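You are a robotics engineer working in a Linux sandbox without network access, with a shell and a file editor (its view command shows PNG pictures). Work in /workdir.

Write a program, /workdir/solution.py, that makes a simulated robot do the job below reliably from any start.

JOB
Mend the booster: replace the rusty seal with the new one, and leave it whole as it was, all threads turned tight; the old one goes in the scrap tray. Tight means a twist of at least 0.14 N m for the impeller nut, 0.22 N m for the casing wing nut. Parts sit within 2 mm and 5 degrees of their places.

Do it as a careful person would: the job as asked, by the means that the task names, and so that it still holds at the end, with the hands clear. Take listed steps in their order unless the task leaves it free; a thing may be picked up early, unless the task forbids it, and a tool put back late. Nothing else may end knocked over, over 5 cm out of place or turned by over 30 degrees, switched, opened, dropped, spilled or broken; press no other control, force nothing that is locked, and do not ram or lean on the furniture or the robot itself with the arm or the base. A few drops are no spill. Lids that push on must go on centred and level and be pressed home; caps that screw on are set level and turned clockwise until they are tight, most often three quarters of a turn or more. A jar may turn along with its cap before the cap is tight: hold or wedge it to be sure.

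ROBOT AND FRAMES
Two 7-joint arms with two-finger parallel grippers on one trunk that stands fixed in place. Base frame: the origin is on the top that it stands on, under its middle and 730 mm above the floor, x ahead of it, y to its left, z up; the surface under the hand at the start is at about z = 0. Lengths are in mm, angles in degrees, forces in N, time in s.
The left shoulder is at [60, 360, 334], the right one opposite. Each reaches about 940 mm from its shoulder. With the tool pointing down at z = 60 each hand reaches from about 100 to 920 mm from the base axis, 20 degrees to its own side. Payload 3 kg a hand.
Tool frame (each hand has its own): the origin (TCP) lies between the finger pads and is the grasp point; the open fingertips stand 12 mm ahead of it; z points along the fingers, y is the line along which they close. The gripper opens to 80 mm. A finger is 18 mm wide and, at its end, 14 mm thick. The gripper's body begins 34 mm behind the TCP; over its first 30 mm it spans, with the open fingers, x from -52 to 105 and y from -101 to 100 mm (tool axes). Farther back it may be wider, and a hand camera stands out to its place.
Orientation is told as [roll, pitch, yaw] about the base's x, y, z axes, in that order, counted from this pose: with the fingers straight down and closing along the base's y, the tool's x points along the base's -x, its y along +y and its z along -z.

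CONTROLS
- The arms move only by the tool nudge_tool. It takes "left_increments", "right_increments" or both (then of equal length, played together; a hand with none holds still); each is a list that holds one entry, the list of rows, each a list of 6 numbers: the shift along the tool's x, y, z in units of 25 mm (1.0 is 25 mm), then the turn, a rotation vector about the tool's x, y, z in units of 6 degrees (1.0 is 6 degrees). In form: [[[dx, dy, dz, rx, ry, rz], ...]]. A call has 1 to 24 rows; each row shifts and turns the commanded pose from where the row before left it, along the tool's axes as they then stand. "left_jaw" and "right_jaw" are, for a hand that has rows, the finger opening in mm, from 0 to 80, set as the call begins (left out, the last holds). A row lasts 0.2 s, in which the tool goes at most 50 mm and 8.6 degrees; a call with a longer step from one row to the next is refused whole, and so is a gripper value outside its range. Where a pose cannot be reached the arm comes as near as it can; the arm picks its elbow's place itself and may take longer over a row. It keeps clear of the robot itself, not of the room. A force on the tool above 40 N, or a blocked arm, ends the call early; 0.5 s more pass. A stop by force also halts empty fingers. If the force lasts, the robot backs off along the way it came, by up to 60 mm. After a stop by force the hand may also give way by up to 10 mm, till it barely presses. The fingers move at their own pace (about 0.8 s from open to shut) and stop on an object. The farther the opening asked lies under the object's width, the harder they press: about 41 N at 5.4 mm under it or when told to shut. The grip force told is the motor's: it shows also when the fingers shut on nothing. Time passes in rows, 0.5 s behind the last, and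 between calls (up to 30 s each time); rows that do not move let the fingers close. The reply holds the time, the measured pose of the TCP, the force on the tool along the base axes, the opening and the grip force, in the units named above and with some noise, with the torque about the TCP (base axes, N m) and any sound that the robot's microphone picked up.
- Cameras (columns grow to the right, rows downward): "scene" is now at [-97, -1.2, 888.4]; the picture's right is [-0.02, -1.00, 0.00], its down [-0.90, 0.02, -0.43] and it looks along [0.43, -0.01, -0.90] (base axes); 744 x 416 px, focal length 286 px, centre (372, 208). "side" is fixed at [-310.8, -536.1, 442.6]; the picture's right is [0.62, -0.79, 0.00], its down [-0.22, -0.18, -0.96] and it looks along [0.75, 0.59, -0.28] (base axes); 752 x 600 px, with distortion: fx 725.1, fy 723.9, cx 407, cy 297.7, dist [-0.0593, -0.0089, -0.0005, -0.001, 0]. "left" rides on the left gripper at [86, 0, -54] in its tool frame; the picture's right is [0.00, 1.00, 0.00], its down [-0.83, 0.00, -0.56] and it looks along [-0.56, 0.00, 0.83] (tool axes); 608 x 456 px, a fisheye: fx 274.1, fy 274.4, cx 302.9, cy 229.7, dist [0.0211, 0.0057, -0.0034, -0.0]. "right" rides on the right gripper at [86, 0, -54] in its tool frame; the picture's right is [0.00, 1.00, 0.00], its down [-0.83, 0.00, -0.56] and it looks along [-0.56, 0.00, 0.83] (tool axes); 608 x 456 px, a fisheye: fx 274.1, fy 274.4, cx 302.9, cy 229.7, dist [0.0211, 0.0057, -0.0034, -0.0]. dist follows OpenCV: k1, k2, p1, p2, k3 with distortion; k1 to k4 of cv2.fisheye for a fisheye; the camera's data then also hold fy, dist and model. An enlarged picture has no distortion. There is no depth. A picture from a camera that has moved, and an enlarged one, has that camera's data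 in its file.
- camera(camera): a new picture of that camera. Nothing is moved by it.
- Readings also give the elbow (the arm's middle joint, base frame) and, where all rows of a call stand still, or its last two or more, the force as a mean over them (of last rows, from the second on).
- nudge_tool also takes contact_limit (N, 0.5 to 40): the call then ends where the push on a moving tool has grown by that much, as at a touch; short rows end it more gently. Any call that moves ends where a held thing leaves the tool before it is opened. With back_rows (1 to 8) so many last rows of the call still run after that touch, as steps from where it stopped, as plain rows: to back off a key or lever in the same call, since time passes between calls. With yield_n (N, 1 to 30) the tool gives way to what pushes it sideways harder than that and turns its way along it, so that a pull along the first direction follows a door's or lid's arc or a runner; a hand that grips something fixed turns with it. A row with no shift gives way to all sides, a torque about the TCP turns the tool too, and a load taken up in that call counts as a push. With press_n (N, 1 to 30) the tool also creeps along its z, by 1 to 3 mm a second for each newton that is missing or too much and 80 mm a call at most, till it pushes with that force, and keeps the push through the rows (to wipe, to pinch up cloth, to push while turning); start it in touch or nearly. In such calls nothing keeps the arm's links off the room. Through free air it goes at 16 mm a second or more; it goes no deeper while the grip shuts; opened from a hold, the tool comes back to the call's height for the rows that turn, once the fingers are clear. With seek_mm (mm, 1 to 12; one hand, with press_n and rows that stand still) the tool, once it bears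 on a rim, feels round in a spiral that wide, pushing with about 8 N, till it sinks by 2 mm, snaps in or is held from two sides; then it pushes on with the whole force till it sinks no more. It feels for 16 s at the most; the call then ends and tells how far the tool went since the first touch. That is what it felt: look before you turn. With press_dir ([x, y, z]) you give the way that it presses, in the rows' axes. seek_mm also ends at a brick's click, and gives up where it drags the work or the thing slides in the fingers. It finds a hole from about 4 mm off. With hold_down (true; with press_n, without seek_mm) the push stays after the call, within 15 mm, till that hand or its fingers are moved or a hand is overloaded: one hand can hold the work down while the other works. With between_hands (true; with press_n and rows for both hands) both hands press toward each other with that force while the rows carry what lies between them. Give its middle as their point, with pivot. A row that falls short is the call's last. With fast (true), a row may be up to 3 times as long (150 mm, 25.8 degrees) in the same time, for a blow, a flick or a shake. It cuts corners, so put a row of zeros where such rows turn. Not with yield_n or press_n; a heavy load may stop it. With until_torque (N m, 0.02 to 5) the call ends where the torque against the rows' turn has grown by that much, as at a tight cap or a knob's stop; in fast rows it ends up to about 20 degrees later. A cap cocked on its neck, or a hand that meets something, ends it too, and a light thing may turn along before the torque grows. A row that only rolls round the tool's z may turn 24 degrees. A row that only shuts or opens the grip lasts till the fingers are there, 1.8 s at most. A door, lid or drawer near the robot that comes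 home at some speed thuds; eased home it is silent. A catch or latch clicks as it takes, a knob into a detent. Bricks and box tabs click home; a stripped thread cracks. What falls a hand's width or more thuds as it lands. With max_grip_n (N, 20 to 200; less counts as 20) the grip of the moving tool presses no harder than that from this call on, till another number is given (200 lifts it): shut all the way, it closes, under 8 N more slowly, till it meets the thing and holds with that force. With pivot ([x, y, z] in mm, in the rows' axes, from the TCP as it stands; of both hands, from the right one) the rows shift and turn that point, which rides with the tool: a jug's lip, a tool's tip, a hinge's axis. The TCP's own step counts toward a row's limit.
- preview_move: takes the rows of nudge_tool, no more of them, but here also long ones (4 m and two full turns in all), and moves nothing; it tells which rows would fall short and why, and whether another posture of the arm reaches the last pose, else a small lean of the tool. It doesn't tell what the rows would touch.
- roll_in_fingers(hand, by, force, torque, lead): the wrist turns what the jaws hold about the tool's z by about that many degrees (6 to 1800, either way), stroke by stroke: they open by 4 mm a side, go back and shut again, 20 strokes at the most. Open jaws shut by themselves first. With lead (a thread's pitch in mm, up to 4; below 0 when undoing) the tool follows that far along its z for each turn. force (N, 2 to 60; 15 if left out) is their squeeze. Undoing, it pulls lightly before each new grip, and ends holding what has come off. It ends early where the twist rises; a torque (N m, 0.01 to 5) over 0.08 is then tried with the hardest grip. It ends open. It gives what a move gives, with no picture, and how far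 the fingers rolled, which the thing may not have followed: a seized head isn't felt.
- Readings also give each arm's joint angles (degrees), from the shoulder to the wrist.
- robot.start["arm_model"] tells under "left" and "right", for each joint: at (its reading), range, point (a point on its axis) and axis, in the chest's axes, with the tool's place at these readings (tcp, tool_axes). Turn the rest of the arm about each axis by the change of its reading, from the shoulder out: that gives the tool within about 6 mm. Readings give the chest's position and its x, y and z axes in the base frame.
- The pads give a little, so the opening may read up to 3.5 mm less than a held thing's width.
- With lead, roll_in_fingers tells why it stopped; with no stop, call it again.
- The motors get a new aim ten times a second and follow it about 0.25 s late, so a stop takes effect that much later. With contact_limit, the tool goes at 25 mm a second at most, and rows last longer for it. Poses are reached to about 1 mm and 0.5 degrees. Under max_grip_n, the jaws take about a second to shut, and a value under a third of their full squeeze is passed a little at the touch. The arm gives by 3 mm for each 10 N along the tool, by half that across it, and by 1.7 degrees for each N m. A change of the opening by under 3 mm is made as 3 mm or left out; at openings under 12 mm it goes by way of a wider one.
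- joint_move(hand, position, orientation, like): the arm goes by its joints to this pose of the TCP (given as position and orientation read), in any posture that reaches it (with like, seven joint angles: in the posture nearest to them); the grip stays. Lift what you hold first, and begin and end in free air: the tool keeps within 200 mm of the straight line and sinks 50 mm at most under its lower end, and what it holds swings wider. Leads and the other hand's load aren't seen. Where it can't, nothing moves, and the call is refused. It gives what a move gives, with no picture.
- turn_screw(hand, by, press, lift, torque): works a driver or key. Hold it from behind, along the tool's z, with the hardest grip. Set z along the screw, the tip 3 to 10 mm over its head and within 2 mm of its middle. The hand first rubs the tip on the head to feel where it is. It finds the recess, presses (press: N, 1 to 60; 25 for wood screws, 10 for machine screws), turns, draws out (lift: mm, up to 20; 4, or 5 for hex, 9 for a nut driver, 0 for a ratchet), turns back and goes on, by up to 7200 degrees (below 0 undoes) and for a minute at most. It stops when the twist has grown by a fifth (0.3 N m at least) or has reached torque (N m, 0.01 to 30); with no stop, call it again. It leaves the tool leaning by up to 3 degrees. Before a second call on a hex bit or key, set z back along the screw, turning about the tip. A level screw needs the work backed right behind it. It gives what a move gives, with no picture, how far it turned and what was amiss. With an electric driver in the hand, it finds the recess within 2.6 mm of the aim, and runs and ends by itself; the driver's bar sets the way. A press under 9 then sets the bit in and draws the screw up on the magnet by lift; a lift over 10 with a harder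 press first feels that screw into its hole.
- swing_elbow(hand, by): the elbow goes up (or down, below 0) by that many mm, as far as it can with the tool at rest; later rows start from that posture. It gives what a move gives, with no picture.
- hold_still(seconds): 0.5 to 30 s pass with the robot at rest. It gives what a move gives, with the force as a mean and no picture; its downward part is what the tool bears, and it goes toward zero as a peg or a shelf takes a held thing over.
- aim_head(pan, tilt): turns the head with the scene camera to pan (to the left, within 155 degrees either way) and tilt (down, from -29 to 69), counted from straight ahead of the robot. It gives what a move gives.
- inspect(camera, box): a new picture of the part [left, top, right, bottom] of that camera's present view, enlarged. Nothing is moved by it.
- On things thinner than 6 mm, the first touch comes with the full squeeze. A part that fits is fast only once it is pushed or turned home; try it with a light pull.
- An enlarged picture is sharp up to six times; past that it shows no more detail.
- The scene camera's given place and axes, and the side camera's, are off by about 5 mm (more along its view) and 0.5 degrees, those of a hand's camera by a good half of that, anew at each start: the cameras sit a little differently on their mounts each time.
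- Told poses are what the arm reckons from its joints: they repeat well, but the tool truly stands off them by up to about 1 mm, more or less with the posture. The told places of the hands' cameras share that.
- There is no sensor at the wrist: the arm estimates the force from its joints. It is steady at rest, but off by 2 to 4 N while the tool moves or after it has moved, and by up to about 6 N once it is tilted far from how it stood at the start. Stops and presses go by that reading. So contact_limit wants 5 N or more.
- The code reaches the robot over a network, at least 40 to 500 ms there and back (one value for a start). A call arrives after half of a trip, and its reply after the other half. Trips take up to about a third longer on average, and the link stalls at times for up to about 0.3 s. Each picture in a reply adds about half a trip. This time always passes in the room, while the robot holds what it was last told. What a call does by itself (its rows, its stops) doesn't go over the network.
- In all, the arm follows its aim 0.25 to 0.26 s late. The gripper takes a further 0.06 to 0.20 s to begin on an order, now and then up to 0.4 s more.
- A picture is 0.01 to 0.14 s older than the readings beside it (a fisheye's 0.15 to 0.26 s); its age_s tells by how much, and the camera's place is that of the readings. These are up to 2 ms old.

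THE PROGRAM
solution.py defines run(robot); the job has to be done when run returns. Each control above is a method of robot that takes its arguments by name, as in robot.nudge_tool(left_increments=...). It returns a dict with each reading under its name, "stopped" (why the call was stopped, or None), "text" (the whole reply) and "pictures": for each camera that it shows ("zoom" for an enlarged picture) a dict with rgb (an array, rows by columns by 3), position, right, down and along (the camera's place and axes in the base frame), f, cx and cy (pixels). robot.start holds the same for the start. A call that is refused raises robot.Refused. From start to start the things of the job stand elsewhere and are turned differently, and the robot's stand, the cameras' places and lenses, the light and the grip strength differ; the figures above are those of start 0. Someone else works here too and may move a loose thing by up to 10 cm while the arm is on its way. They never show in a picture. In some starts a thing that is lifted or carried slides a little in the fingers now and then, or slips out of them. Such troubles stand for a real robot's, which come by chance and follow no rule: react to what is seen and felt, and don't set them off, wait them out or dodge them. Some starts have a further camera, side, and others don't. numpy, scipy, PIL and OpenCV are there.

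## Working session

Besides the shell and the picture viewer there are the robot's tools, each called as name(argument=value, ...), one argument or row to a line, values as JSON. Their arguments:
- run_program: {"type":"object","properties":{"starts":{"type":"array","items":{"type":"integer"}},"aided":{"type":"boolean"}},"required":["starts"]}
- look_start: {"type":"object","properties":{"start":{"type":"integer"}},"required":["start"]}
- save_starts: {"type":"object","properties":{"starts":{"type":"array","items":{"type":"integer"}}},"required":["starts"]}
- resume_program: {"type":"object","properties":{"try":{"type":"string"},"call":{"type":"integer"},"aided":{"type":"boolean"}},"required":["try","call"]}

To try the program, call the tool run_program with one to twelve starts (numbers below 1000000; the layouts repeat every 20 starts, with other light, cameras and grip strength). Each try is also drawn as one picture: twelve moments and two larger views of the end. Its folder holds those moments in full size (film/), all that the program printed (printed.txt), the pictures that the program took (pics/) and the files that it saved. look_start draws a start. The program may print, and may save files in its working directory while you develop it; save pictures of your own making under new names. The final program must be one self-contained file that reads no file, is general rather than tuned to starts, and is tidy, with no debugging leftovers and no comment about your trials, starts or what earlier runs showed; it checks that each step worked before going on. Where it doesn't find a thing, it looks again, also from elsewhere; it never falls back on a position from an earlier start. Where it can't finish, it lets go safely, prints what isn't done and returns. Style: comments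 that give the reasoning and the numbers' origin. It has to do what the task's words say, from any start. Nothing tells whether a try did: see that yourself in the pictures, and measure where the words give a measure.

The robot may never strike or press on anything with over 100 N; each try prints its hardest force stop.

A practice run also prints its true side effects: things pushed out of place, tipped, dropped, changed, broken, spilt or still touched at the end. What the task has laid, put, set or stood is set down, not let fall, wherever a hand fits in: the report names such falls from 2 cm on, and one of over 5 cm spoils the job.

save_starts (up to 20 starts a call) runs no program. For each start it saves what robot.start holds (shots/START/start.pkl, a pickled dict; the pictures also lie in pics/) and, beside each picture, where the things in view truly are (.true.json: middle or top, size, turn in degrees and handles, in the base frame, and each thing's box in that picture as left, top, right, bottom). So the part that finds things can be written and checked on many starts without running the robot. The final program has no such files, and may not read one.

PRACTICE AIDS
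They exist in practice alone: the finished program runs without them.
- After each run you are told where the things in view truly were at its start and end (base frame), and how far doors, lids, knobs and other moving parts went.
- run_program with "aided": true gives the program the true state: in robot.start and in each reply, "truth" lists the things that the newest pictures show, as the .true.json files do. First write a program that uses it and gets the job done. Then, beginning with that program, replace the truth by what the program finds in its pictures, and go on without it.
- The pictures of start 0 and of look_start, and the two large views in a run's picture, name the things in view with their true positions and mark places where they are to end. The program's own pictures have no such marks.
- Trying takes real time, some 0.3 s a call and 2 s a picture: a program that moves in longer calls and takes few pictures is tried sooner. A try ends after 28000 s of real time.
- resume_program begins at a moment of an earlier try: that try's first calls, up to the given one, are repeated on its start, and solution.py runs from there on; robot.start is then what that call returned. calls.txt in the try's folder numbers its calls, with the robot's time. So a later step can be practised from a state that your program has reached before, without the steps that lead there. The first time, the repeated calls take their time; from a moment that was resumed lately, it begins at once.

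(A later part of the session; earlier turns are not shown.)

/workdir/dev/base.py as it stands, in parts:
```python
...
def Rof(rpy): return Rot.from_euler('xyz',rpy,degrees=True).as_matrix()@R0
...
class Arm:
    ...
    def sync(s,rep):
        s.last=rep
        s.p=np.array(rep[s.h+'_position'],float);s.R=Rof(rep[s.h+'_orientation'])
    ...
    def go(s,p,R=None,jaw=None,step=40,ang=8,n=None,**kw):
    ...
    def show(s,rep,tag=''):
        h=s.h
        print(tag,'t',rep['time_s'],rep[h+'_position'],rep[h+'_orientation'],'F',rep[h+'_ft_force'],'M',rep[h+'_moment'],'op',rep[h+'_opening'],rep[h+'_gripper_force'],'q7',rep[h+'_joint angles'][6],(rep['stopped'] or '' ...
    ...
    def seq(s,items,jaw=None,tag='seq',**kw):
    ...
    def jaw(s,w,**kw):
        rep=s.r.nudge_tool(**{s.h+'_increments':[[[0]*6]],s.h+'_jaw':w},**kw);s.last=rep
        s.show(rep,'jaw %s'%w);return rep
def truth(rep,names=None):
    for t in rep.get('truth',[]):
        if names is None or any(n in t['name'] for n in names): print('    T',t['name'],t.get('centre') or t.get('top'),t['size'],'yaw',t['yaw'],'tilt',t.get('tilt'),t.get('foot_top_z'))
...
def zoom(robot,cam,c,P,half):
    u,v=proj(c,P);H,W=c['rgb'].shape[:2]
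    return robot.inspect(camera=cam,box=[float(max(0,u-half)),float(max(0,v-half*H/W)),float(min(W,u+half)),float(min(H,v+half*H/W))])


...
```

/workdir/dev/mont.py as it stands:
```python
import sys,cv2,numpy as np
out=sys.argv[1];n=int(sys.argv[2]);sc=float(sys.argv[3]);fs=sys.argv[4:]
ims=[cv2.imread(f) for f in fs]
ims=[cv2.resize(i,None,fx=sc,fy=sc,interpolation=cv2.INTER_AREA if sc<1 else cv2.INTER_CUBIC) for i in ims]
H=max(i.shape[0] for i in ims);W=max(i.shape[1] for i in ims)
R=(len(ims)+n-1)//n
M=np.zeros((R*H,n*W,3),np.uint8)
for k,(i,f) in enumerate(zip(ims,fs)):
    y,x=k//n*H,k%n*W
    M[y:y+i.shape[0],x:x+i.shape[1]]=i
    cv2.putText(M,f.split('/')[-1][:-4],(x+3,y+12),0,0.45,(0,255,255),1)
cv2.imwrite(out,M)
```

View /tmp/m2.png

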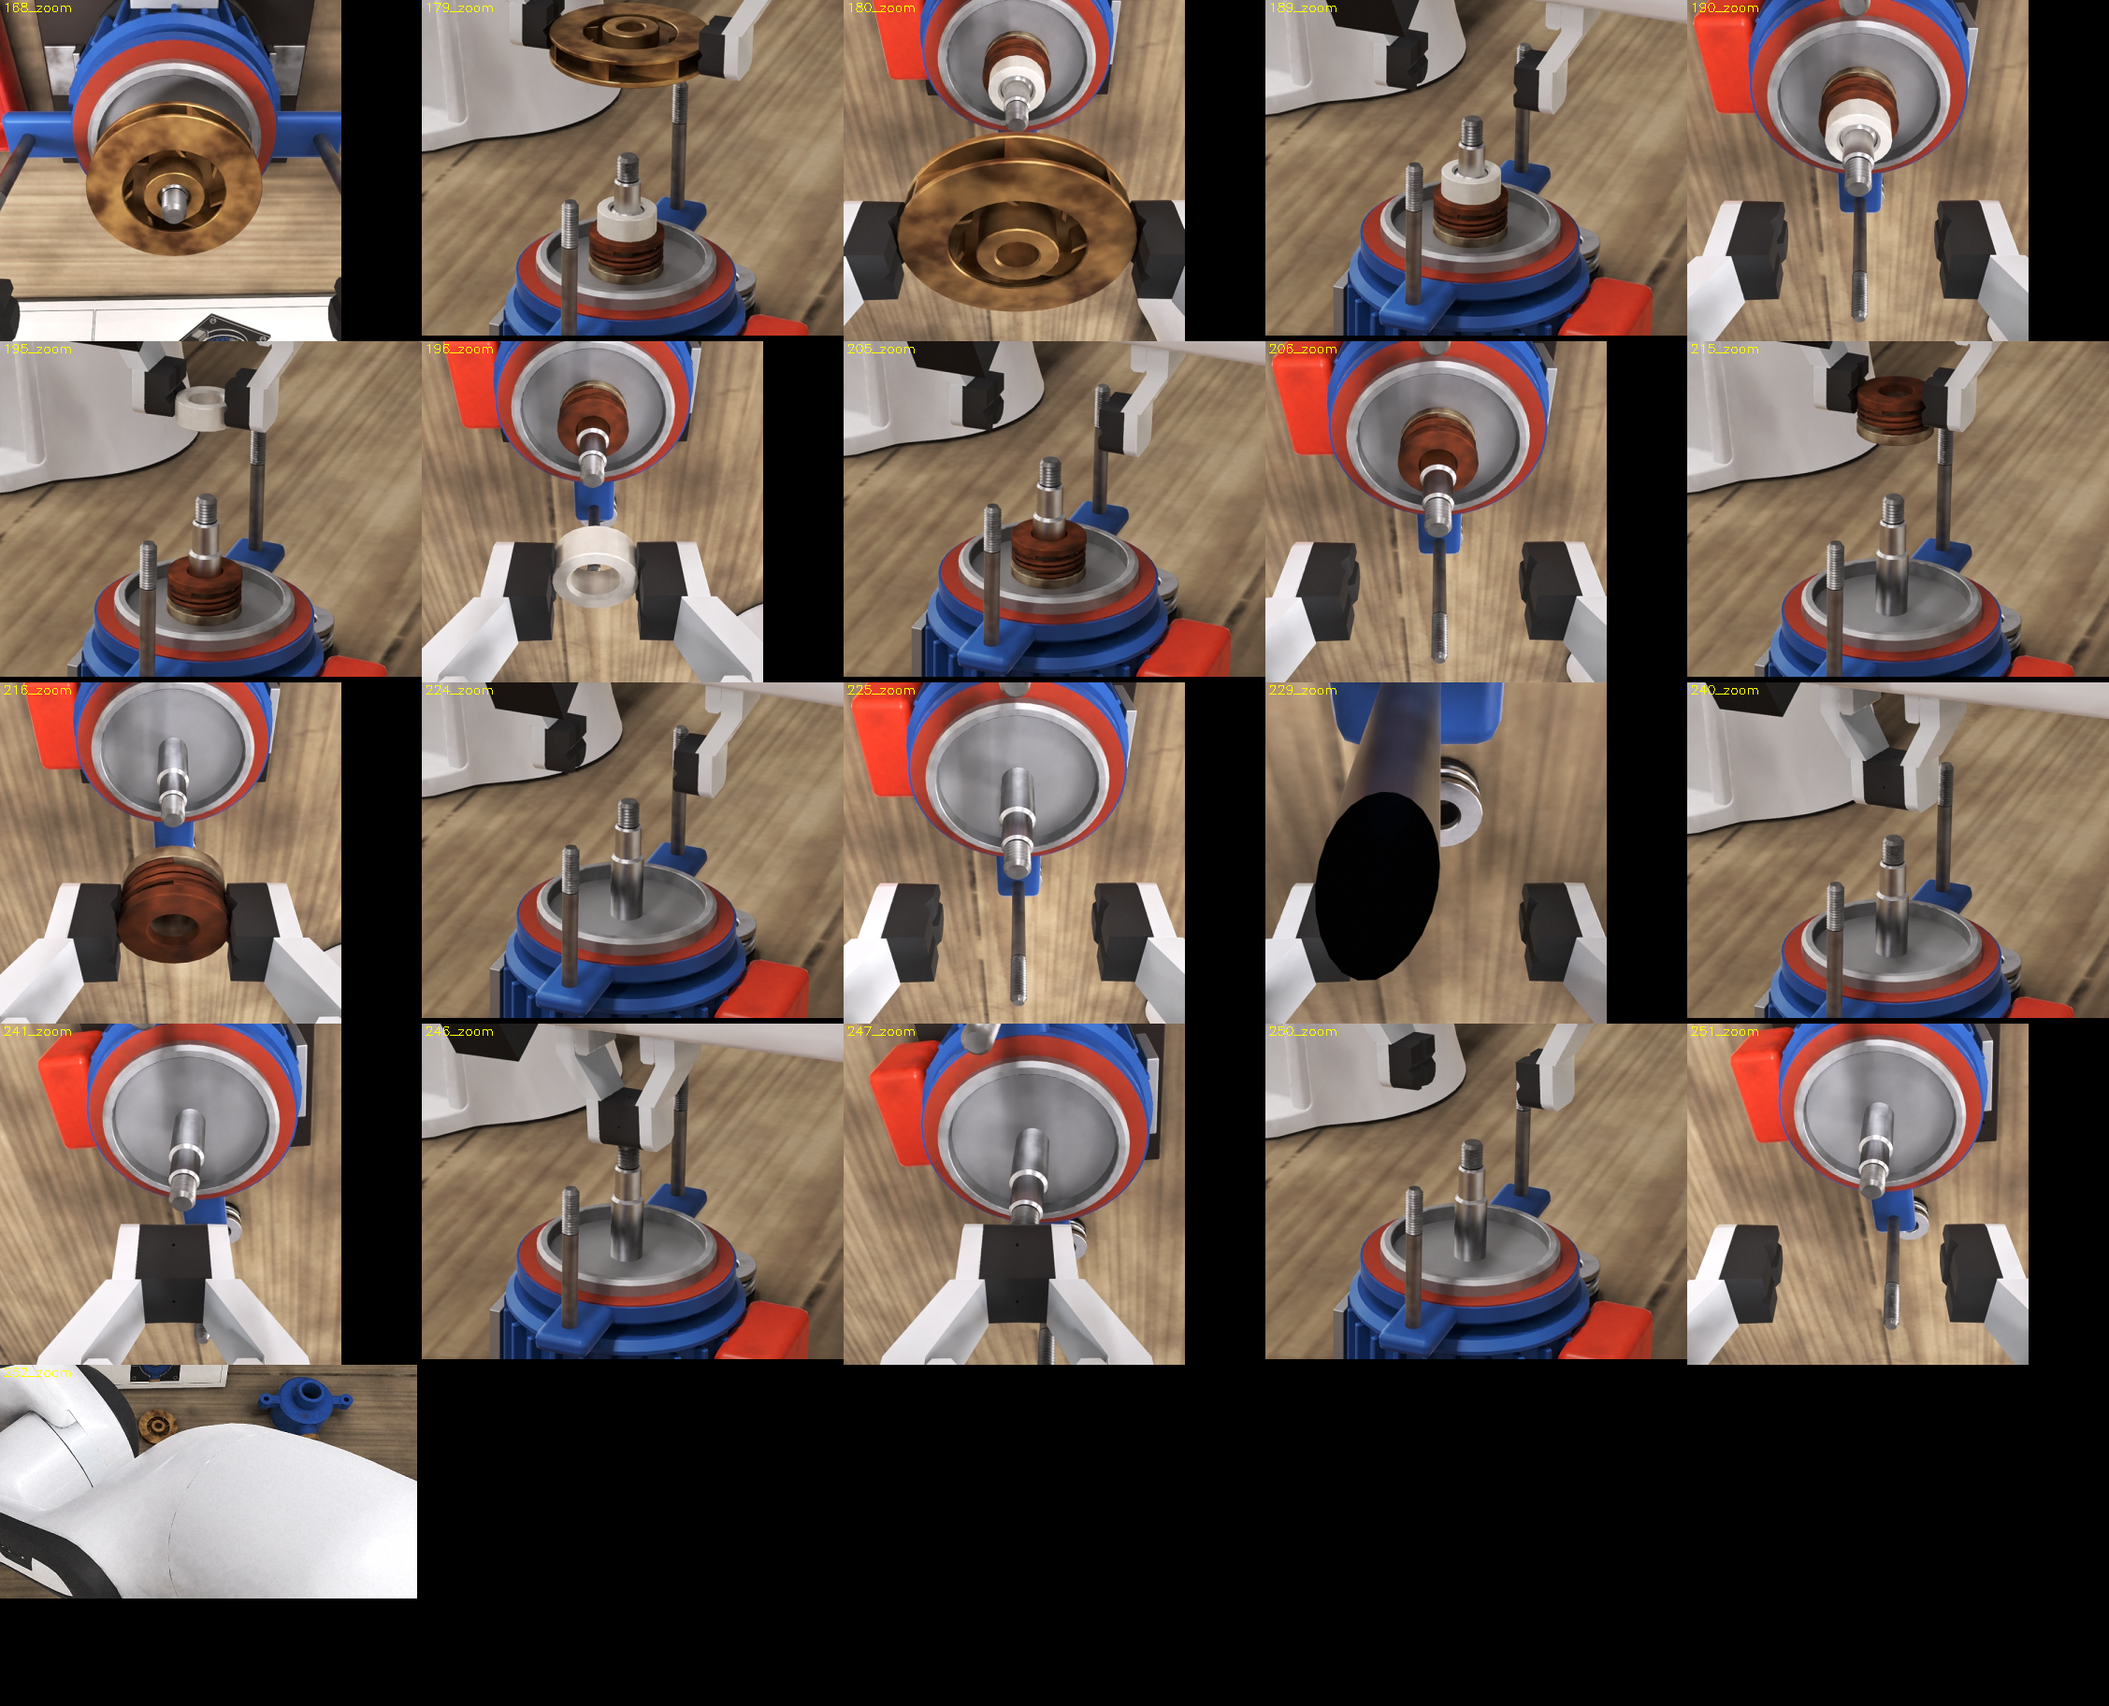

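```bash
cd /workdir; tail -32 runs/007_start9/log.txt | cut -c1-260; tail -30 runs/007_start9/calls.txt | cut -c1-120
```

```text
go [255.  40. 200.] t 470.3 [255.2, 39.0, 200.5] [0.0, 0.0, 89.9] F [0.3, 0.1, -1.9] M [0.07, 0.12, 0.0] op 39.9 0.0 q7 -53.7  
go [253 170 200] t 472.7 [253.0, 170.0, 200.7] [0.1, 0.0, 90.0] F [0.9, -1.0, -0.5] M [0.07, 0.03, -0.1] op 42.9 0.2 q7 -46.8  
go [253 170  60] t 474.4 [253.1, 169.7, 63.4] [-0.1, 0.7, 89.8] F [-1.2, -3.0, 8.8] M [-0.22, 0.01, -0.02] op 42.9 0.0 q7 -54.7  
    T new seal [253.0, 170.0, 8.0] [28.0, 28.0, 16.0] yaw -162.0 tilt 0 [0.0, 16.0]
    T rusty seal [252.0, -102.0, 12.0] [28.0, 28.0, 16.0] yaw -90.0 tilt 0 [4.0, 20.0]
go [253. 170.  40.] t 476.1 [253.6, 169.7, 63.0] [-0.5, 1.0, 89.4] F [0.9, -0.8, 1.7] M [-0.05, 0.15, 0.08] op 42.9 0.0 q7 -54.0 stopped in row 1 (right hand): the force on the tool passed its limit at 46 N (the readings are 
go [253. 170.  40.] t 477.2 [253.7, 168.1, 60.8] [-1.0, 2.2, 88.8] F [1.5, -0.4, 1.2] M [0.13, 0.19, 0.06] op 42.9 0.0 q7 -52.4 stopped in row 1 (right hand): the force on the tool passed its limit at 57 N (the readings are 
go [253. 170.  40.] t 478.4 [252.5, 168.1, 61.2] [-0.9, 2.3, 89.0] F [0.6, -0.2, 1.2] M [0.15, 0.11, 0.05] op 42.9 0.1 q7 -52.5 stopped in row 1 (right hand): the force on the tool passed its limit at 67 N (the readings are 
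go [253. 170.  40.] t 479.7 [252.0, 167.9, 60.7] [-1.4, 2.3, 88.5] F [1.3, 0.0, 0.0] M [-0.06, 0.17, -0.03] op 42.9 0.0 q7 -51.9 stopped in row 1 (right hand): the force on the tool passed its limit at 96 N (the readings are 
go [253 170  19] t 481.6 [268.9, 165.5, 65.8] [-4.5, 2.3, 82.1] F [-0.4, -0.2, 0.8] M [0.0, -0.07, 0.08] op 42.9 0.0 q7 -45.3 stopped in row 3 (right hand): the force on the tool passed its limit at 73 N (the readings are the right forearm leant on something, 
jaw 0 t 483.2 [266.8, 165.4, 63.7] [-4.2, 2.2, 82.9] F [0.2, -0.2, 0.9] M [0.03, 0.07, 0.04] op 0.0 28.7 q7 -46.2  the right forearm leant on something, up to 26 N | hardest press of base, trunk or arm so far: 86 N
go [253 170 180] t 484.6 [250.5, 169.8, 178.4] [-4.2, 2.1, 82.9] F [1.6, 0.1, -0.1] M [0.08, 0.12, 0.09] op 0.0 29.0 q7 -38.9  the right forearm leant on something, up to 9 N | hardest press of base, trunk or arm so far: 86 N
go [255.  40. 180.] t 486.3 [253.9, 39.8, 178.2] [-4.1, 2.0, 83.0] F [0.7, 0.7, 0.1] M [0.01, 0.2, 0.06] op 0.0 28.8 q7 -45.2  hardest press of base, trunk or arm so far: 86 N
go [255.  40. 155.] t 487.4 [254.9, 40.1, 155.0] [-4.8, 2.8, 81.9] F [0.6, -0.3, 1.3] M [0.01, 0.09, 0.09] op 0.0 28.2 q7 -44.2  hardest press of base, trunk or arm so far: 86 N
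    T new seal [253.0, 170.0, 8.0] [28.0, 28.0, 16.0] yaw -162.0 tilt 0 [0.0, 16.0]
    T rusty seal [252.0, -102.0, 12.0] [28.0, 28.0, 16.0] yaw -90.0 tilt 0 [4.0, 20.0]
    T new seal [253.0, 170.0, 8.0] [28.0, 28.0, 16.0] yaw -162.0 tilt 0 [0.0, 16.0]
    T rusty seal [252.0, -102.0, 12.0] [28.0, 28.0, 16.0] yaw -90.0 tilt 0 [4.0, 20.0]
go [255.  40. 145.] t 490.3 [255.1, 40.2, 145.3] [-4.8, 2.7, 81.9] F [0.9, 0.0, 1.1] M [-0.06, 0.03, 0.06] op 0.0 29.0 q7 -44.7  hardest press of base, trunk or arm so far: 86 N
go [255.  40. 130.] t 491.9 [255.3, 40.0, 140.7] [-4.8, 2.7, 81.9] F [0.9, -0.6, 1.6] M [0.14, 0.18, 0.11] op 0.0 28.8 q7 -45.0 stopped in row 4 (right hand): the force on the tool changed by as much as was asked; the comma hardest press of base, trunk or arm 
go [255.  40. 110.] t 493.2 [255.2, 40.0, 140.7] [-4.8, 2.7, 81.9] F [0.3, -1.5, 3.6] M [0.18, 0.14, 0.04] op 0.0 28.9 q7 -44.9 stopped in row 2 (right hand): the force on the tool changed by as much as was asked; the comma hardest press of base, trunk or arm 
go [255.  40.  96.] t 494.9 [255.2, 40.0, 140.7] [-4.8, 2.7, 81.9] F [0.5, -0.8, 2.1] M [0.2, 0.15, 0.13] op 0.0 28.4 q7 -44.9 stopped in row 4 (right hand): the force on the tool changed by as much as was asked; the comma hardest press of base, trunk or arm s
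    T new seal [253.0, 170.0, 8.0] [28.0, 28.0, 16.0] yaw -162.0 tilt 0 [0.0, 16.0]
    T rusty seal [252.0, -102.0, 12.0] [28.0, 28.0, 16.0] yaw -90.0 tilt 0 [4.0, 20.0]
    T new seal [253.0, 170.0, 8.0] [28.0, 28.0, 16.0] yaw -162.0 tilt 0 [0.0, 16.0]
    T rusty seal [252.0, -102.0, 12.0] [28.0, 28.0, 16.0] yaw -90.0 tilt 0 [4.0, 20.0]
jaw 42 t 497.4 [255.2, 40.0, 140.7] [-4.8, 2.7, 81.9] F [1.0, -0.6, 0.9] M [0.2, 0.13, 0.13] op 42.6 0.0 q7 -44.9  hardest press of base, trunk or arm so far: 86 N
go [255.  40. 160.] t 498.5 [255.3, 39.6, 160.5] [-4.8, 2.6, 81.9] F [1.0, 0.2, -1.6] M [-0.12, 0.18, 0.09] op 42.6 0.1 q7 -43.7  hardest press of base, trunk or arm so far: 86 N
    T new seal [253.0, 170.0, 8.0] [28.0, 28.0, 16.0] yaw -162.0 tilt 0 [0.0, 16.0]
    T rusty seal [252.0, -102.0, 12.0] [28.0, 28.0, 16.0] yaw -90.0 tilt 0 [4.0, 20.0]
    T new seal [253.0, 170.0, 8.0] [28.0, 28.0, 16.0] yaw -162.0 tilt 0 [0.0, 16.0]
    T rusty seal [252.0, -102.0, 12.0] [28.0, 28.0, 16.0] yaw -90.0 tilt 0 [4.0, 20.0]
182 466.5 s nudge_tool
183 467.9 s nudge_tool
184 468.3 s inspect
185 468.8 s inspect
186 470.3 s nudge_tool
187 472.7 s nudge_tool
188 474.4 s nudge_tool
189 474.7 s inspect
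190 476.1 s nudge_tool
191 477.2 s nudge_tool
192 478.4 s nudge_tool
193 479.7 s nudge_tool
194 481.6 s nudge_tool
195 483.2 s nudge_tool
196 484.6 s nudge_tool
197 486.3 s nudge_tool
198 487.4 s nudge_tool
199 487.7 s inspect
200 488.2 s inspect
201 490.3 s nudge_tool
202 491.9 s nudge_tool
203 493.2 s nudge_tool
204 494.9 s nudge_tool
205 495.3 s inspect
206 495.8 s inspect
207 497.4 s nudge_tool
208 498.5 s nudge_tool
209 498.9 s inspect
210 499.4 s inspect
211 499.9 s inspect
```

```bash
cd /workdir; cat > dev/t9.py <<'E'

def run(robot):
    A=Arm(robot,'right'); side=robot.camera(camera='side')['pictures']['side']
    C=np.array([255.,40,0])
    def look(names,z=105):
        r=zoom(robot,'side',side,C+[0,0,z],63);truth(r,names)
    def hand(names):
        r=robot.inspect(camera='right',box=[200,170,400,370]);truth(r,names)
    def turn_to(p,yaw0,yaw1):
        n=math.ceil(abs(yaw1-yaw0)/80)
        p0=A.p.copy()
        for i in range(1,n+1): A.go(p0+(np.array(p)-p0)*i/n,Rof([0,0,yaw0+(yaw1-yaw0)*i/n]))
    def still(n=2,**kw):
        r=robot.nudge_tool(right_increments=[[[0]*6]*n],**kw);A.last=r;A.show(r,'still %s'%kw)
        if kw: A.sync(r)
        return r
    r=robot.swing_elbow(hand='right',by=200);A.sync(r)
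    turn_to([253,170,200],90,262)
    A.go([253,170,170],jaw=42);hand(['new'])
    A.go([253,170,60],step=15);hand(['new'])
    A.go([253,170,19],step=5,contact_limit=8)
    A.jaw(0,max_grip_n=200);hand(['new'])
    A.go([253,170,180]);hand(['new'])
    turn_to(C+[0,0,180],262,90)
    A.go(C+[0,0,152]);still();hand(['new']);look(['new'],125)
    A.go(C+[0,0,104],step=2,contact_limit=6)
    look(['new'])
    still(10,press_n=10);look(['new'])
    still(10,press_n=20);look(['new'])
    still(10,press_n=28);look(['new'])
    A.jaw(42);A.go(C+[0,0,150]);hand(['new']);look(['new'])
    # spacer
    A.go(C+[0,0,200]);A.go([340,-160,200],Rof([0,0,90]),jaw=36);A.go([340,-160,60]);hand(['spacer'])
    A.go([340,-160,14],step=10);A.jaw(0);A.go([340,-160,180]);hand(['spacer']);A.go(C+[0,0,180]);A.go(C+[0,0,148]);still()
    A.go(C+[0,0,108],step=2,contact_limit=6);look(['spacer','new'])
    still(5,press_n=8);look(['spacer'])
    A.jaw(36);A.go(C+[0,0,150]);hand(['spacer'])
    # impeller
    A.go(C+[0,0,200]);A.go([391,-128,200],Rof([0,0,90]),jaw=75);A.go([391,-128,60]);hand(['closed'])
    A.go([391,-128,13],step=10);A.jaw(0);A.go([391,-128,180]);hand(['closed']);A.go(C+[0,0,180]);A.go(C+[0,0,146]);still()
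    A.go(C+[0,0,115],step=2,contact_limit=6);look(['closed'])
    still(5,press_n=8);look(['closed','spacer','new'])
    A.jaw(75);A.go(C+[0,0,150]);hand(['closed'])
    # hex
    A.go(C+[0,0,200]);A.go([321,-252,200],Rof([0,0,90]),jaw=34);A.go([321,-252,60]);hand(['impeller nut'])
    A.go([321,-252,14],step=10);A.jaw(0);A.go([321,-252,180]);hand(['impeller nut'])
    turn_to(C+[0,0,180],90,195);A.go(C+[0,0,148]);still()
    A.go(C+[0,0,135],step=1,contact_limit=5);look(['impeller nut'],125)
    for k in range(2):
        A.seq([('r',-90,0)],press_n=5,until_torque=0.25);A.sync(A.last);look(['impeller nut'],125)
    A.seq([('w',2)],jaw=30);A.seq([('r',180,0)]);look(['impeller nut'],125)
E
cat dev/base.py dev/t9.py > solution.py
```

```text
(no output)
```

resume_program(
  try="007_start9",
  call=186,
  aided=true,
)

```text
start 9: the program ran to its end; ended at 604 s after 90 calls; force stops 2, the hardest at 68 N; side effects: none; picture: runs/009_start9/film.png
truly, at the start (base frame, mm): new seal middle [253.0, 170.0, 8.0], turned -162.0 degrees; blue booster casing middle [244.0, 40.0, 116.0], turned -90.0 degrees; impeller nut middle [255.0, 40.0, 125.0], turned -90.0 degrees; casing wing nut middle [255.0, 98.0, 137.0], turned -90.0 degrees; casing wing nut middle [255.0, -18.0, 137.0], turned -90.0 degrees; scrap tray top [253.0, -102.0, 4.0], turned 93.0 degrees; booster pump leaflet middle [546.0, -22.0, 133.0], turned -89.0 degrees
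truly, at the end (base frame, mm): new seal middle [255.0, 41.0, 113.0], turned 27.0 degrees; white seal spacer middle [254.0, 42.0, 125.0], turned -104.0 degrees; closed pump impeller middle [390.0, -128.0, 6.0], turned -88.0 degrees; blue booster casing middle [408.0, -340.0, 34.0], turned -90.0 degrees; impeller nut middle [255.0, 41.0, 137.0], turned -76.0 degrees; casing wing nut middle [370.0, -250.0, 10.0], turned -63.0 degrees; casing wing nut middle [370.0, -200.0, 10.0], turned -85.0 degrees; rusty seal middle [252.0, -102.0, 12.0], turned -90.0 degrees; scrap tray top [253.0, -102.0, 4.0], turned 93.0 degrees; scrap tray middle [253.0, -102.0, 13.0], turned 93.0 degrees; booster pump leaflet middle [555.0, -21.0, 133.0], turned -88.0 degrees
```

```bash
cd /workdir; cut -c1-330 runs/009_start9/log.txt | sed 's/| hardest press of base.*//; s/hardest press of base.*//'; python3 dev/mont.py /tmp/m2.png 6 0.5 runs/009_start9/pics/*zoom.png
```

```text
go [254.4  82.7 200. ] t 475.1 [254.9, 83.4, 199.9] [0.1, 0.1, 147.6] F [1.0, -1.2, 0.3] M [0.18, 0.02, -0.02] op 39.9 0.0 q7 -80.2  
go [253.7 126.4 200. ] t 477.6 [253.3, 126.6, 199.9] [0.0, 0.0, -155.0] F [0.5, -1.6, 0.7] M [0.12, -0.01, 0.09] op 39.9 0.1 q7 -127.1  
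go [253. 170. 200.] t 480.3 [253.4, 170.3, 199.8] [0.2, -0.1, -97.8] F [1.4, -1.6, 0.1] M [0.2, 0.17, -0.07] op 39.9 0.0 q7 -173.5  
go [253 170 170] t 482.6 [253.0, 171.1, 169.8] [0.1, -0.1, -97.9] F [0.4, -0.3, 1.9] M [0.09, 0.03, 0.05] op 42.9 0.1 q7 -170.8  
    T new seal [253.0, 170.0, 8.0] [28.0, 28.0, 16.0] yaw -162.0 tilt 0 [0.0, 16.0]
go [253 170  60] t 485.6 [253.2, 170.9, 60.4] [0.1, -0.1, -97.8] F [1.3, -0.3, 0.8] M [-0.03, 0.15, 0.12] op 42.9 0.1 q7 -162.3  
    T new seal [253.0, 170.0, 8.0] [28.0, 28.0, 16.0] yaw -162.0 tilt 0 [0.0, 16.0]
go [253 170  19] t 488.8 [253.0, 170.9, 18.8] [0.1, -0.1, -97.8] F [0.9, 0.2, 1.1] M [0.0, 0.04, 0.15] op 42.9 0.0 q7 -159.5  
jaw 0 t 490.2 [253.1, 170.8, 18.9] [0.2, -0.1, -97.8] F [0.9, 0.1, 1.2] M [0.0, 0.05, 0.15] op 26.6 36.7 q7 -159.5  
    T new seal [253.0, 170.0, 8.0] [28.0, 28.0, 16.0] yaw -162.0 tilt 0 [0.0, 16.0]
go [253 170 180] t 492.6 [253.5, 170.6, 179.2] [0.1, -0.1, -97.9] F [-0.1, -0.9, 0.0] M [0.07, -0.02, 0.0] op 26.6 37.8 q7 -171.8  
    T new seal [253.0, 170.0, 168.0] [28.0, 28.0, 16.0] yaw -162.0 tilt 0 [160.0, 176.0]
go [253.7 126.7 180. ] t 495.6 [254.3, 127.0, 179.5] [-0.1, 0.1, -155.3] F [0.6, 1.9, 0.4] M [-0.21, 0.12, -0.02] op 26.6 36.9 q7 -124.3  
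go [254.3  83.3 180. ] t 498.1 [254.2, 84.0, 179.4] [-0.1, 0.1, 147.6] F [0.6, 1.3, 0.1] M [-0.07, 0.19, 0.02] op 26.6 37.2 q7 -76.8  
go [255.  40. 180.] t 500.6 [254.8, 41.2, 180.0] [0.1, -0.1, 90.0] F [0.7, 0.3, -0.7] M [0.0, 0.15, 0.01] op 26.6 37.0 q7 -29.1  
go [255.  40. 152.] t 501.6 [255.3, 41.3, 152.0] [0.0, -0.1, 90.1] F [1.9, -1.0, 1.1] M [0.08, 0.24, 0.08] op 26.6 36.9 q7 -23.9  
still {} t 502.9 [254.5, 41.2, 151.3] [0.1, -0.1, 90.2] F [2.0, -1.0, 1.1] M [0.15, 0.34, 0.08] op 26.6 36.9 q7 -23.8  
    T new seal [255.0, 42.0, 141.0] [28.0, 28.0, 16.0] yaw 26.0 tilt 0 [132.0, 149.0]
    T new seal [255.0, 42.0, 141.0] [28.0, 28.0, 16.0] yaw 26.0 tilt 0 [132.0, 149.0]
go [255.  40. 104.] t 506.8 [255.1, 40.7, 135.1] [0.1, 0.0, 90.2] F [-0.2, -1.4, 1.7] M [-0.05, 0.18, 0.01] op 26.6 37.5 q7 -20.2 stopped in row 10 (right hand): the force on the tool changed by as much as was asked; the comm 
    T new seal [255.0, 41.0, 124.0] [28.0, 28.0, 16.0] yaw 27.0 tilt 4 [115.0, 134.0]
still {'press_n': 10} t 510.2 [255.2, 40.7, 135.0] [0.0, 0.0, 90.2] F [-1.5, -4.7, 11.2] M [-0.08, 0.24, 0.04] op 26.6 36.9 q7 -20.0  
    T new seal [255.0, 41.0, 124.0] [28.0, 28.0, 16.0] yaw 27.0 tilt 4 [115.0, 134.0]
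still {'press_n': 20} t 513.6 [255.5, 41.4, 128.9] [0.0, -0.1, 90.2] F [-2.8, -3.8, 17.8] M [0.0, 0.08, 0.21] op 26.6 37.2 q7 -18.5  
    T new seal [255.0, 41.0, 121.0] [28.0, 28.0, 16.0] yaw 28.0 tilt 9 [110.0, 131.0]
still {'press_n': 28} t 517.0 [255.4, 41.2, 121.3] [0.1, -0.2, 90.2] F [-4.6, -10.2, 29.2] M [-0.04, 0.3, 0.04] op 26.6 36.7 q7 -17.1  
    T new seal [255.0, 41.0, 113.0] [28.0, 28.0, 16.0] yaw 28.0 tilt 10 [102.0, 124.0]
jaw 42 t 519.2 [255.3, 41.2, 121.4] [0.1, -0.1, 90.2] F [1.0, 0.6, 3.1] M [-0.01, 0.15, 0.05] op 41.4 0.0 q7 -16.9  
go [255.  40. 150.] t 520.5 [254.4, 39.6, 141.7] [0.1, -0.1, 90.2] F [1.3, 0.3, -0.3] M [-0.13, 0.19, 0.0] op 41.4 0.1 q7 -22.1  
    T new seal [255.0, 41.0, 113.0] [28.0, 28.0, 16.0] yaw 28.0 tilt 10 [102.0, 124.0]
    T new seal [255.0, 41.0, 113.0] [28.0, 28.0, 16.0] yaw 28.0 tilt 10 [102.0, 124.0]
go [255.  40. 200.] t 522.9 [254.2, 39.8, 192.5] [0.1, -0.2, 90.2] F [0.0, -0.6, -0.7] M [0.17, 0.05, -0.08] op 41.4 0.0 q7 -31.5  
go [ 340 -160  200] t 524.9 [338.5, -161.3, 192.0] [-0.2, -0.1, 89.9] F [-0.3, 1.0, -0.6] M [-0.05, 0.02, 0.12] op 35.3 0.2 q7 -64.7  
go [ 340 -160   60] t 526.5 [339.2, -159.8, 52.3] [-0.2, 0.2, 89.9] F [1.4, -1.1, 1.9] M [0.15, 0.14, 0.2] op 35.3 0.1 q7 -35.8  
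    T white seal spacer [340.0, -160.0, 5.0] [22.0, 22.0, 9.0] yaw -90.0 tilt 0 [0.0, 9.0]
go [ 340 -160   14] t 529.0 [339.3, -161.1, 12.3] [0.0, 0.1, 89.9] F [-0.6, 0.4, 2.9] M [0.08, 0.01, 0.12] op 35.7 0.1 q7 -26.6 stopped in row 5 (right hand): the force on the tool passed its limit at 68 N (the readings are 
jaw 0 t 530.3 [339.7, -161.1, 12.8] [-0.1, 0.1, 89.9] F [0.2, -0.7, 3.4] M [0.1, -0.02, 0.04] op 20.9 37.2 q7 -26.5  
go [ 340 -160  180] t 532.2 [339.0, -159.6, 179.8] [-0.1, 0.1, 89.9] F [1.8, -0.2, -0.6] M [-0.03, 0.16, -0.02] op 20.9 37.2 q7 -68.3  
    T white seal spacer [339.0, -158.0, 171.0] [22.0, 22.0, 9.0] yaw -90.0 tilt 0 [167.0, 176.0]
go [255.  40. 180.] t 534.8 [255.7, 41.0, 180.2] [-0.1, 0.1, 89.9] F [0.9, -0.5, 0.1] M [0.09, 0.09, 0.23] op 20.9 37.0 q7 -29.8  
go [255.  40. 148.] t 535.9 [255.5, 41.3, 147.6] [-0.1, 0.1, 89.9] F [0.5, -0.5, 1.3] M [0.09, 0.02, 0.03] op 20.9 37.1 q7 -21.0  
still {} t 537.2 [255.8, 40.8, 147.5] [-0.1, 0.1, 89.9] F [0.6, -0.3, 1.6] M [0.03, 0.05, 0.07] op 20.9 36.8 q7 -21.0  
go [255.  40. 108.] t 539.6 [255.0, 40.7, 135.4] [-0.1, 0.1, 89.9] F [0.3, -0.1, 1.5] M [0.05, 0.01, 0.06] op 20.9 36.5 q7 -17.4 stopped in row 8 (right hand): the force on the tool changed by as much as was asked; the comma 
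    T new seal [255.0, 41.0, 113.0] [28.0, 28.0, 16.0] yaw 28.0 tilt 9 [102.0, 124.0]
    T white seal spacer [255.0, 42.0, 127.0] [22.0, 22.0, 9.0] yaw -90.0 tilt 4 [122.0, 132.0]
still {'press_n': 8} t 542.0 [255.3, 40.9, 134.8] [-0.1, 0.2, 89.9] F [-0.8, -1.4, 7.7] M [-0.08, 0.0, 0.03] op 20.9 36.8 q7 -17.0  
    T white seal spacer [255.0, 42.0, 126.0] [22.0, 22.0, 9.0] yaw -90.0 tilt 5 [121.0, 132.0]
jaw 36 t 544.3 [255.2, 40.9, 134.7] [-0.1, 0.1, 89.9] F [0.2, 0.2, 1.4] M [0.05, -0.01, 0.04] op 36.1 0.0 q7 -17.1  
go [255.  40. 150.] t 545.3 [254.7, 40.1, 148.0] [-0.1, 0.1, 89.9] F [0.5, -0.7, -2.7] M [0.08, 0.06, 0.02] op 36.1 0.0 q7 -21.4  
    T white seal spacer [255.0, 43.0, 126.0] [22.0, 22.0, 9.0] yaw -90.0 tilt 9 [119.0, 132.0]
go [255.  40. 200.] t 547.1 [254.6, 39.5, 198.2] [-0.1, 0.0, 89.9] F [0.2, 0.7, -0.8] M [-0.08, -0.02, -0.02] op 36.1 0.0 q7 -33.8  
go [ 391 -128  200] t 549.3 [391.1, -129.2, 197.7] [0.0, 0.0, 89.9] F [0.5, 0.8, 2.1] M [-0.08, 0.07, 0.06] op 74.9 0.0 q7 -63.7  
go [ 391 -128   60] t 551.0 [390.7, -127.9, 57.6] [-0.1, 0.1, 89.9] F [0.7, -0.1, 1.2] M [-0.01, 0.13, 0.05] op 74.9 0.1 q7 -35.4  
    T closed pump impeller [391.0, -128.0, 6.0] [58.0, 58.0, 12.0] yaw -88.0 tilt 0 [0.0, 12.0]
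go [ 391 -128   13] t 553.4 [390.2, -128.9, 12.5] [-0.1, 0.1, 90.0] F [-1.5, -2.0, 7.7] M [0.06, 0.12, 0.19] op 75.2 0.2 q7 -26.8  
jaw 0 t 554.7 [389.3, -128.2, 12.5] [0.1, 0.1, 90.2] F [0.3, -0.8, 1.0] M [0.14, 0.1, 0.06] op 61.2 0.1 q7 -27.3 stopped in row 1 (right hand): the force on the tool passed its limit at 56 N (the readings are 
go [ 391 -128  180] t 556.7 [388.7, -128.2, 179.2] [0.1, -0.1, 90.1] F [0.3, -0.3, -1.0] M [0.03, 0.11, 0.11] op 61.2 0.1 q7 -64.4  
    T closed pump impeller [390.0, -128.0, 6.0] [58.0, 58.0, 12.0] yaw -88.0 tilt 0 [0.0, 12.0]
go [255.  40. 180.] t 559.4 [252.6, 39.7, 179.5] [0.0, 0.1, 90.1] F [1.3, -1.0, 0.6] M [0.13, 0.24, 0.01] op 61.2 0.0 q7 -30.9  
go [255.  40. 146.] t 560.4 [252.0, 40.1, 145.2] [0.0, 0.0, 90.1] F [1.8, -1.1, 1.1] M [0.22, 0.25, 0.05] op 61.2 0.1 q7 -20.2  
still {} t 561.7 [252.4, 39.9, 145.3] [0.1, 0.0, 90.1] F [1.6, -1.1, 0.9] M [0.22, 0.19, 0.09] op 61.2 0.1 q7 -20.4  
go [255.  40. 115.] t 565.8 [253.2, 39.7, 114.9] [0.1, 0.0, 90.1] F [-0.2, 0.1, 1.8] M [-0.05, 0.01, 0.05] op 61.2 0.2 q7 -10.9  
    T closed pump impeller [390.0, -128.0, 6.0] [58.0, 58.0, 12.0] yaw -88.0 tilt 0 [0.0, 12.0]
still {'press_n': 8} t 568.1 [253.2, 39.4, 108.2] [0.1, 0.0, 90.1] F [-0.4, 0.1, 1.8] M [0.04, -0.03, 0.21] op 61.2 0.1 q7 -9.1  
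    T new seal [255.0, 41.0, 113.0] [28.0, 28.0, 16.0] yaw 28.0 tilt 9 [102.0, 124.0]
    T white seal spacer [255.0, 43.0, 126.0] [22.0, 22.0, 9.0] yaw -90.0 tilt 9 [119.0, 132.0]
    T closed pump impeller [390.0, -128.0, 6.0] [58.0, 58.0, 12.0] yaw -88.0 tilt 0 [0.0, 12.0]
jaw 75 t 569.9 [253.2, 39.4, 108.3] [0.1, 0.0, 90.1] F [-0.5, 0.0, 1.8] M [0.04, -0.03, 0.19] op 75.2 0.1 q7 -9.1  
go [255.  40. 150.] t 571.2 [254.2, 40.1, 150.4] [0.1, -0.1, 90.1] F [1.7, -0.9, -0.5] M [0.03, 0.23, 0.06] op 75.2 0.0 q7 -22.2  
    T closed pump impeller [390.0, -128.0, 6.0] [58.0, 58.0, 12.0] yaw -88.0 tilt 0 [0.0, 12.0]
go [255.  40. 200.] t 573.0 [254.0, 40.2, 200.9] [0.1, -0.1, 90.1] F [1.3, -0.1, -1.6] M [-0.02, 0.15, -0.05] op 75.2 0.1 q7 -35.8  
go [ 321 -252  200] t 575.5 [319.8, -251.9, 200.2] [0.2, -0.2, 90.2] F [1.0, 0.5, 0.3] M [-0.02, 0.11, 0.0] op 33.8 0.0 q7 -87.8  
go [ 321 -252   60] t 578.0 [321.2, -251.6, 60.0] [0.1, 0.0, 90.1] F [1.5, -1.5, 1.0] M [0.17, 0.13, 0.06] op 33.8 0.0 q7 -123.9  
    T impeller nut [321.0, -252.0, 7.0] [19.0, 22.0, 13.0] yaw 0.0 tilt 0 [0.0, 13.0]
go [ 321 -252   14] t 580.4 [321.1, -252.1, 14.2] [0.1, 0.0, 90.1] F [0.8, -1.3, 1.4] M [0.14, 0.05, 0.16] op 33.8 0.1 q7 -131.2  
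jaw 0 t 581.9 [321.0, -252.1, 14.3] [0.1, 0.0, 90.1] F [0.8, -1.1, 1.2] M [0.11, 0.05, 0.13] op 18.2 36.9 q7 -131.2  
go [ 321 -252  180] t 583.7 [319.9, -251.8, 180.6] [0.2, 0.0, 90.1] F [0.9, -0.3, -0.7] M [-0.02, 0.11, 0.0] op 18.2 37.1 q7 -108.3  
    T impeller nut [320.0, -251.0, 173.0] [19.0, 22.0, 13.0] yaw 0.0 tilt 0 [166.0, 179.0]
go [ 288. -106.  180.] t 586.5 [287.7, -105.6, 180.0] [-0.2, 0.1, 142.5] F [0.6, -1.8, 0.3] M [0.22, 0.02, 0.05] op 18.2 37.2 q7 -135.9  
go [255.  40. 180.] t 588.7 [254.4, 39.7, 180.7] [0.2, -0.1, -165.0] F [1.6, -2.3, 1.2] M [0.22, 0.11, -0.03] op 18.2 36.9 q7 -166.3  
go [255.  40. 148.] t 589.8 [254.7, 40.3, 148.8] [0.0, 0.0, -165.2] F [0.8, -1.1, 0.4] M [0.15, 0.15, 0.05] op 18.2 36.8 q7 -168.4  
still {} t 591.1 [254.4, 40.3, 148.7] [0.1, -0.1, -165.2] F [0.9, -1.0, 0.2] M [0.14, 0.15, 0.07] op 18.2 37.4 q7 -168.4  
go [255.  40. 135.] t 593.0 [254.6, 40.2, 146.2] [0.1, -0.1, -165.2] F [0.4, -0.6, 1.3] M [0.12, 0.12, 0.02] op 18.2 36.8 q7 -168.5 stopped in row 5 (right hand): the force on the tool changed by as much as was asked; the comma 
    T impeller nut [254.0, 40.0, 138.0] [19.0, 22.0, 13.0] yaw 105.0 tilt 0 [132.0, 145.0]
seq t 596.1 [254.3, 40.3, 145.9] [-0.1, 0.2, 104.8] F [1.7, 1.3, 5.0] M [-0.12, 0.16, 0.13] op 18.2 37.2 q7 -84.2  
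    T impeller nut [254.0, 41.0, 138.0] [19.0, 22.0, 13.0] yaw 15.0 tilt 0 [131.0, 144.0]
seq t 598.5 [254.7, 40.7, 145.7] [-0.2, -0.2, 14.5] F [0.7, 1.2, 3.5] M [-0.13, 0.01, 0.06] op 18.2 37.4 q7 4.5  
    T impeller nut [255.0, 41.0, 138.0] [19.0, 22.0, 13.0] yaw -75.0 tilt 0 [131.0, 144.0]
seq t 600.6 [254.8, 39.7, 144.7] [-0.2, -0.2, 15.0] F [0.4, 1.5, 0.9] M [-0.21, 0.15, 0.09] op 30.4 0.1 q7 3.8  
seq t 603.1 [254.5, 39.9, 144.9] [0.2, 0.0, -164.6] F [-0.9, -1.0, -0.5] M [0.07, 0.0, 0.1] op 30.4 0.0 q7 -154.5  
    T impeller nut [255.0, 41.0, 137.0] [19.0, 22.0, 13.0] yaw -76.0 tilt 7 [129.0, 145.0]
```

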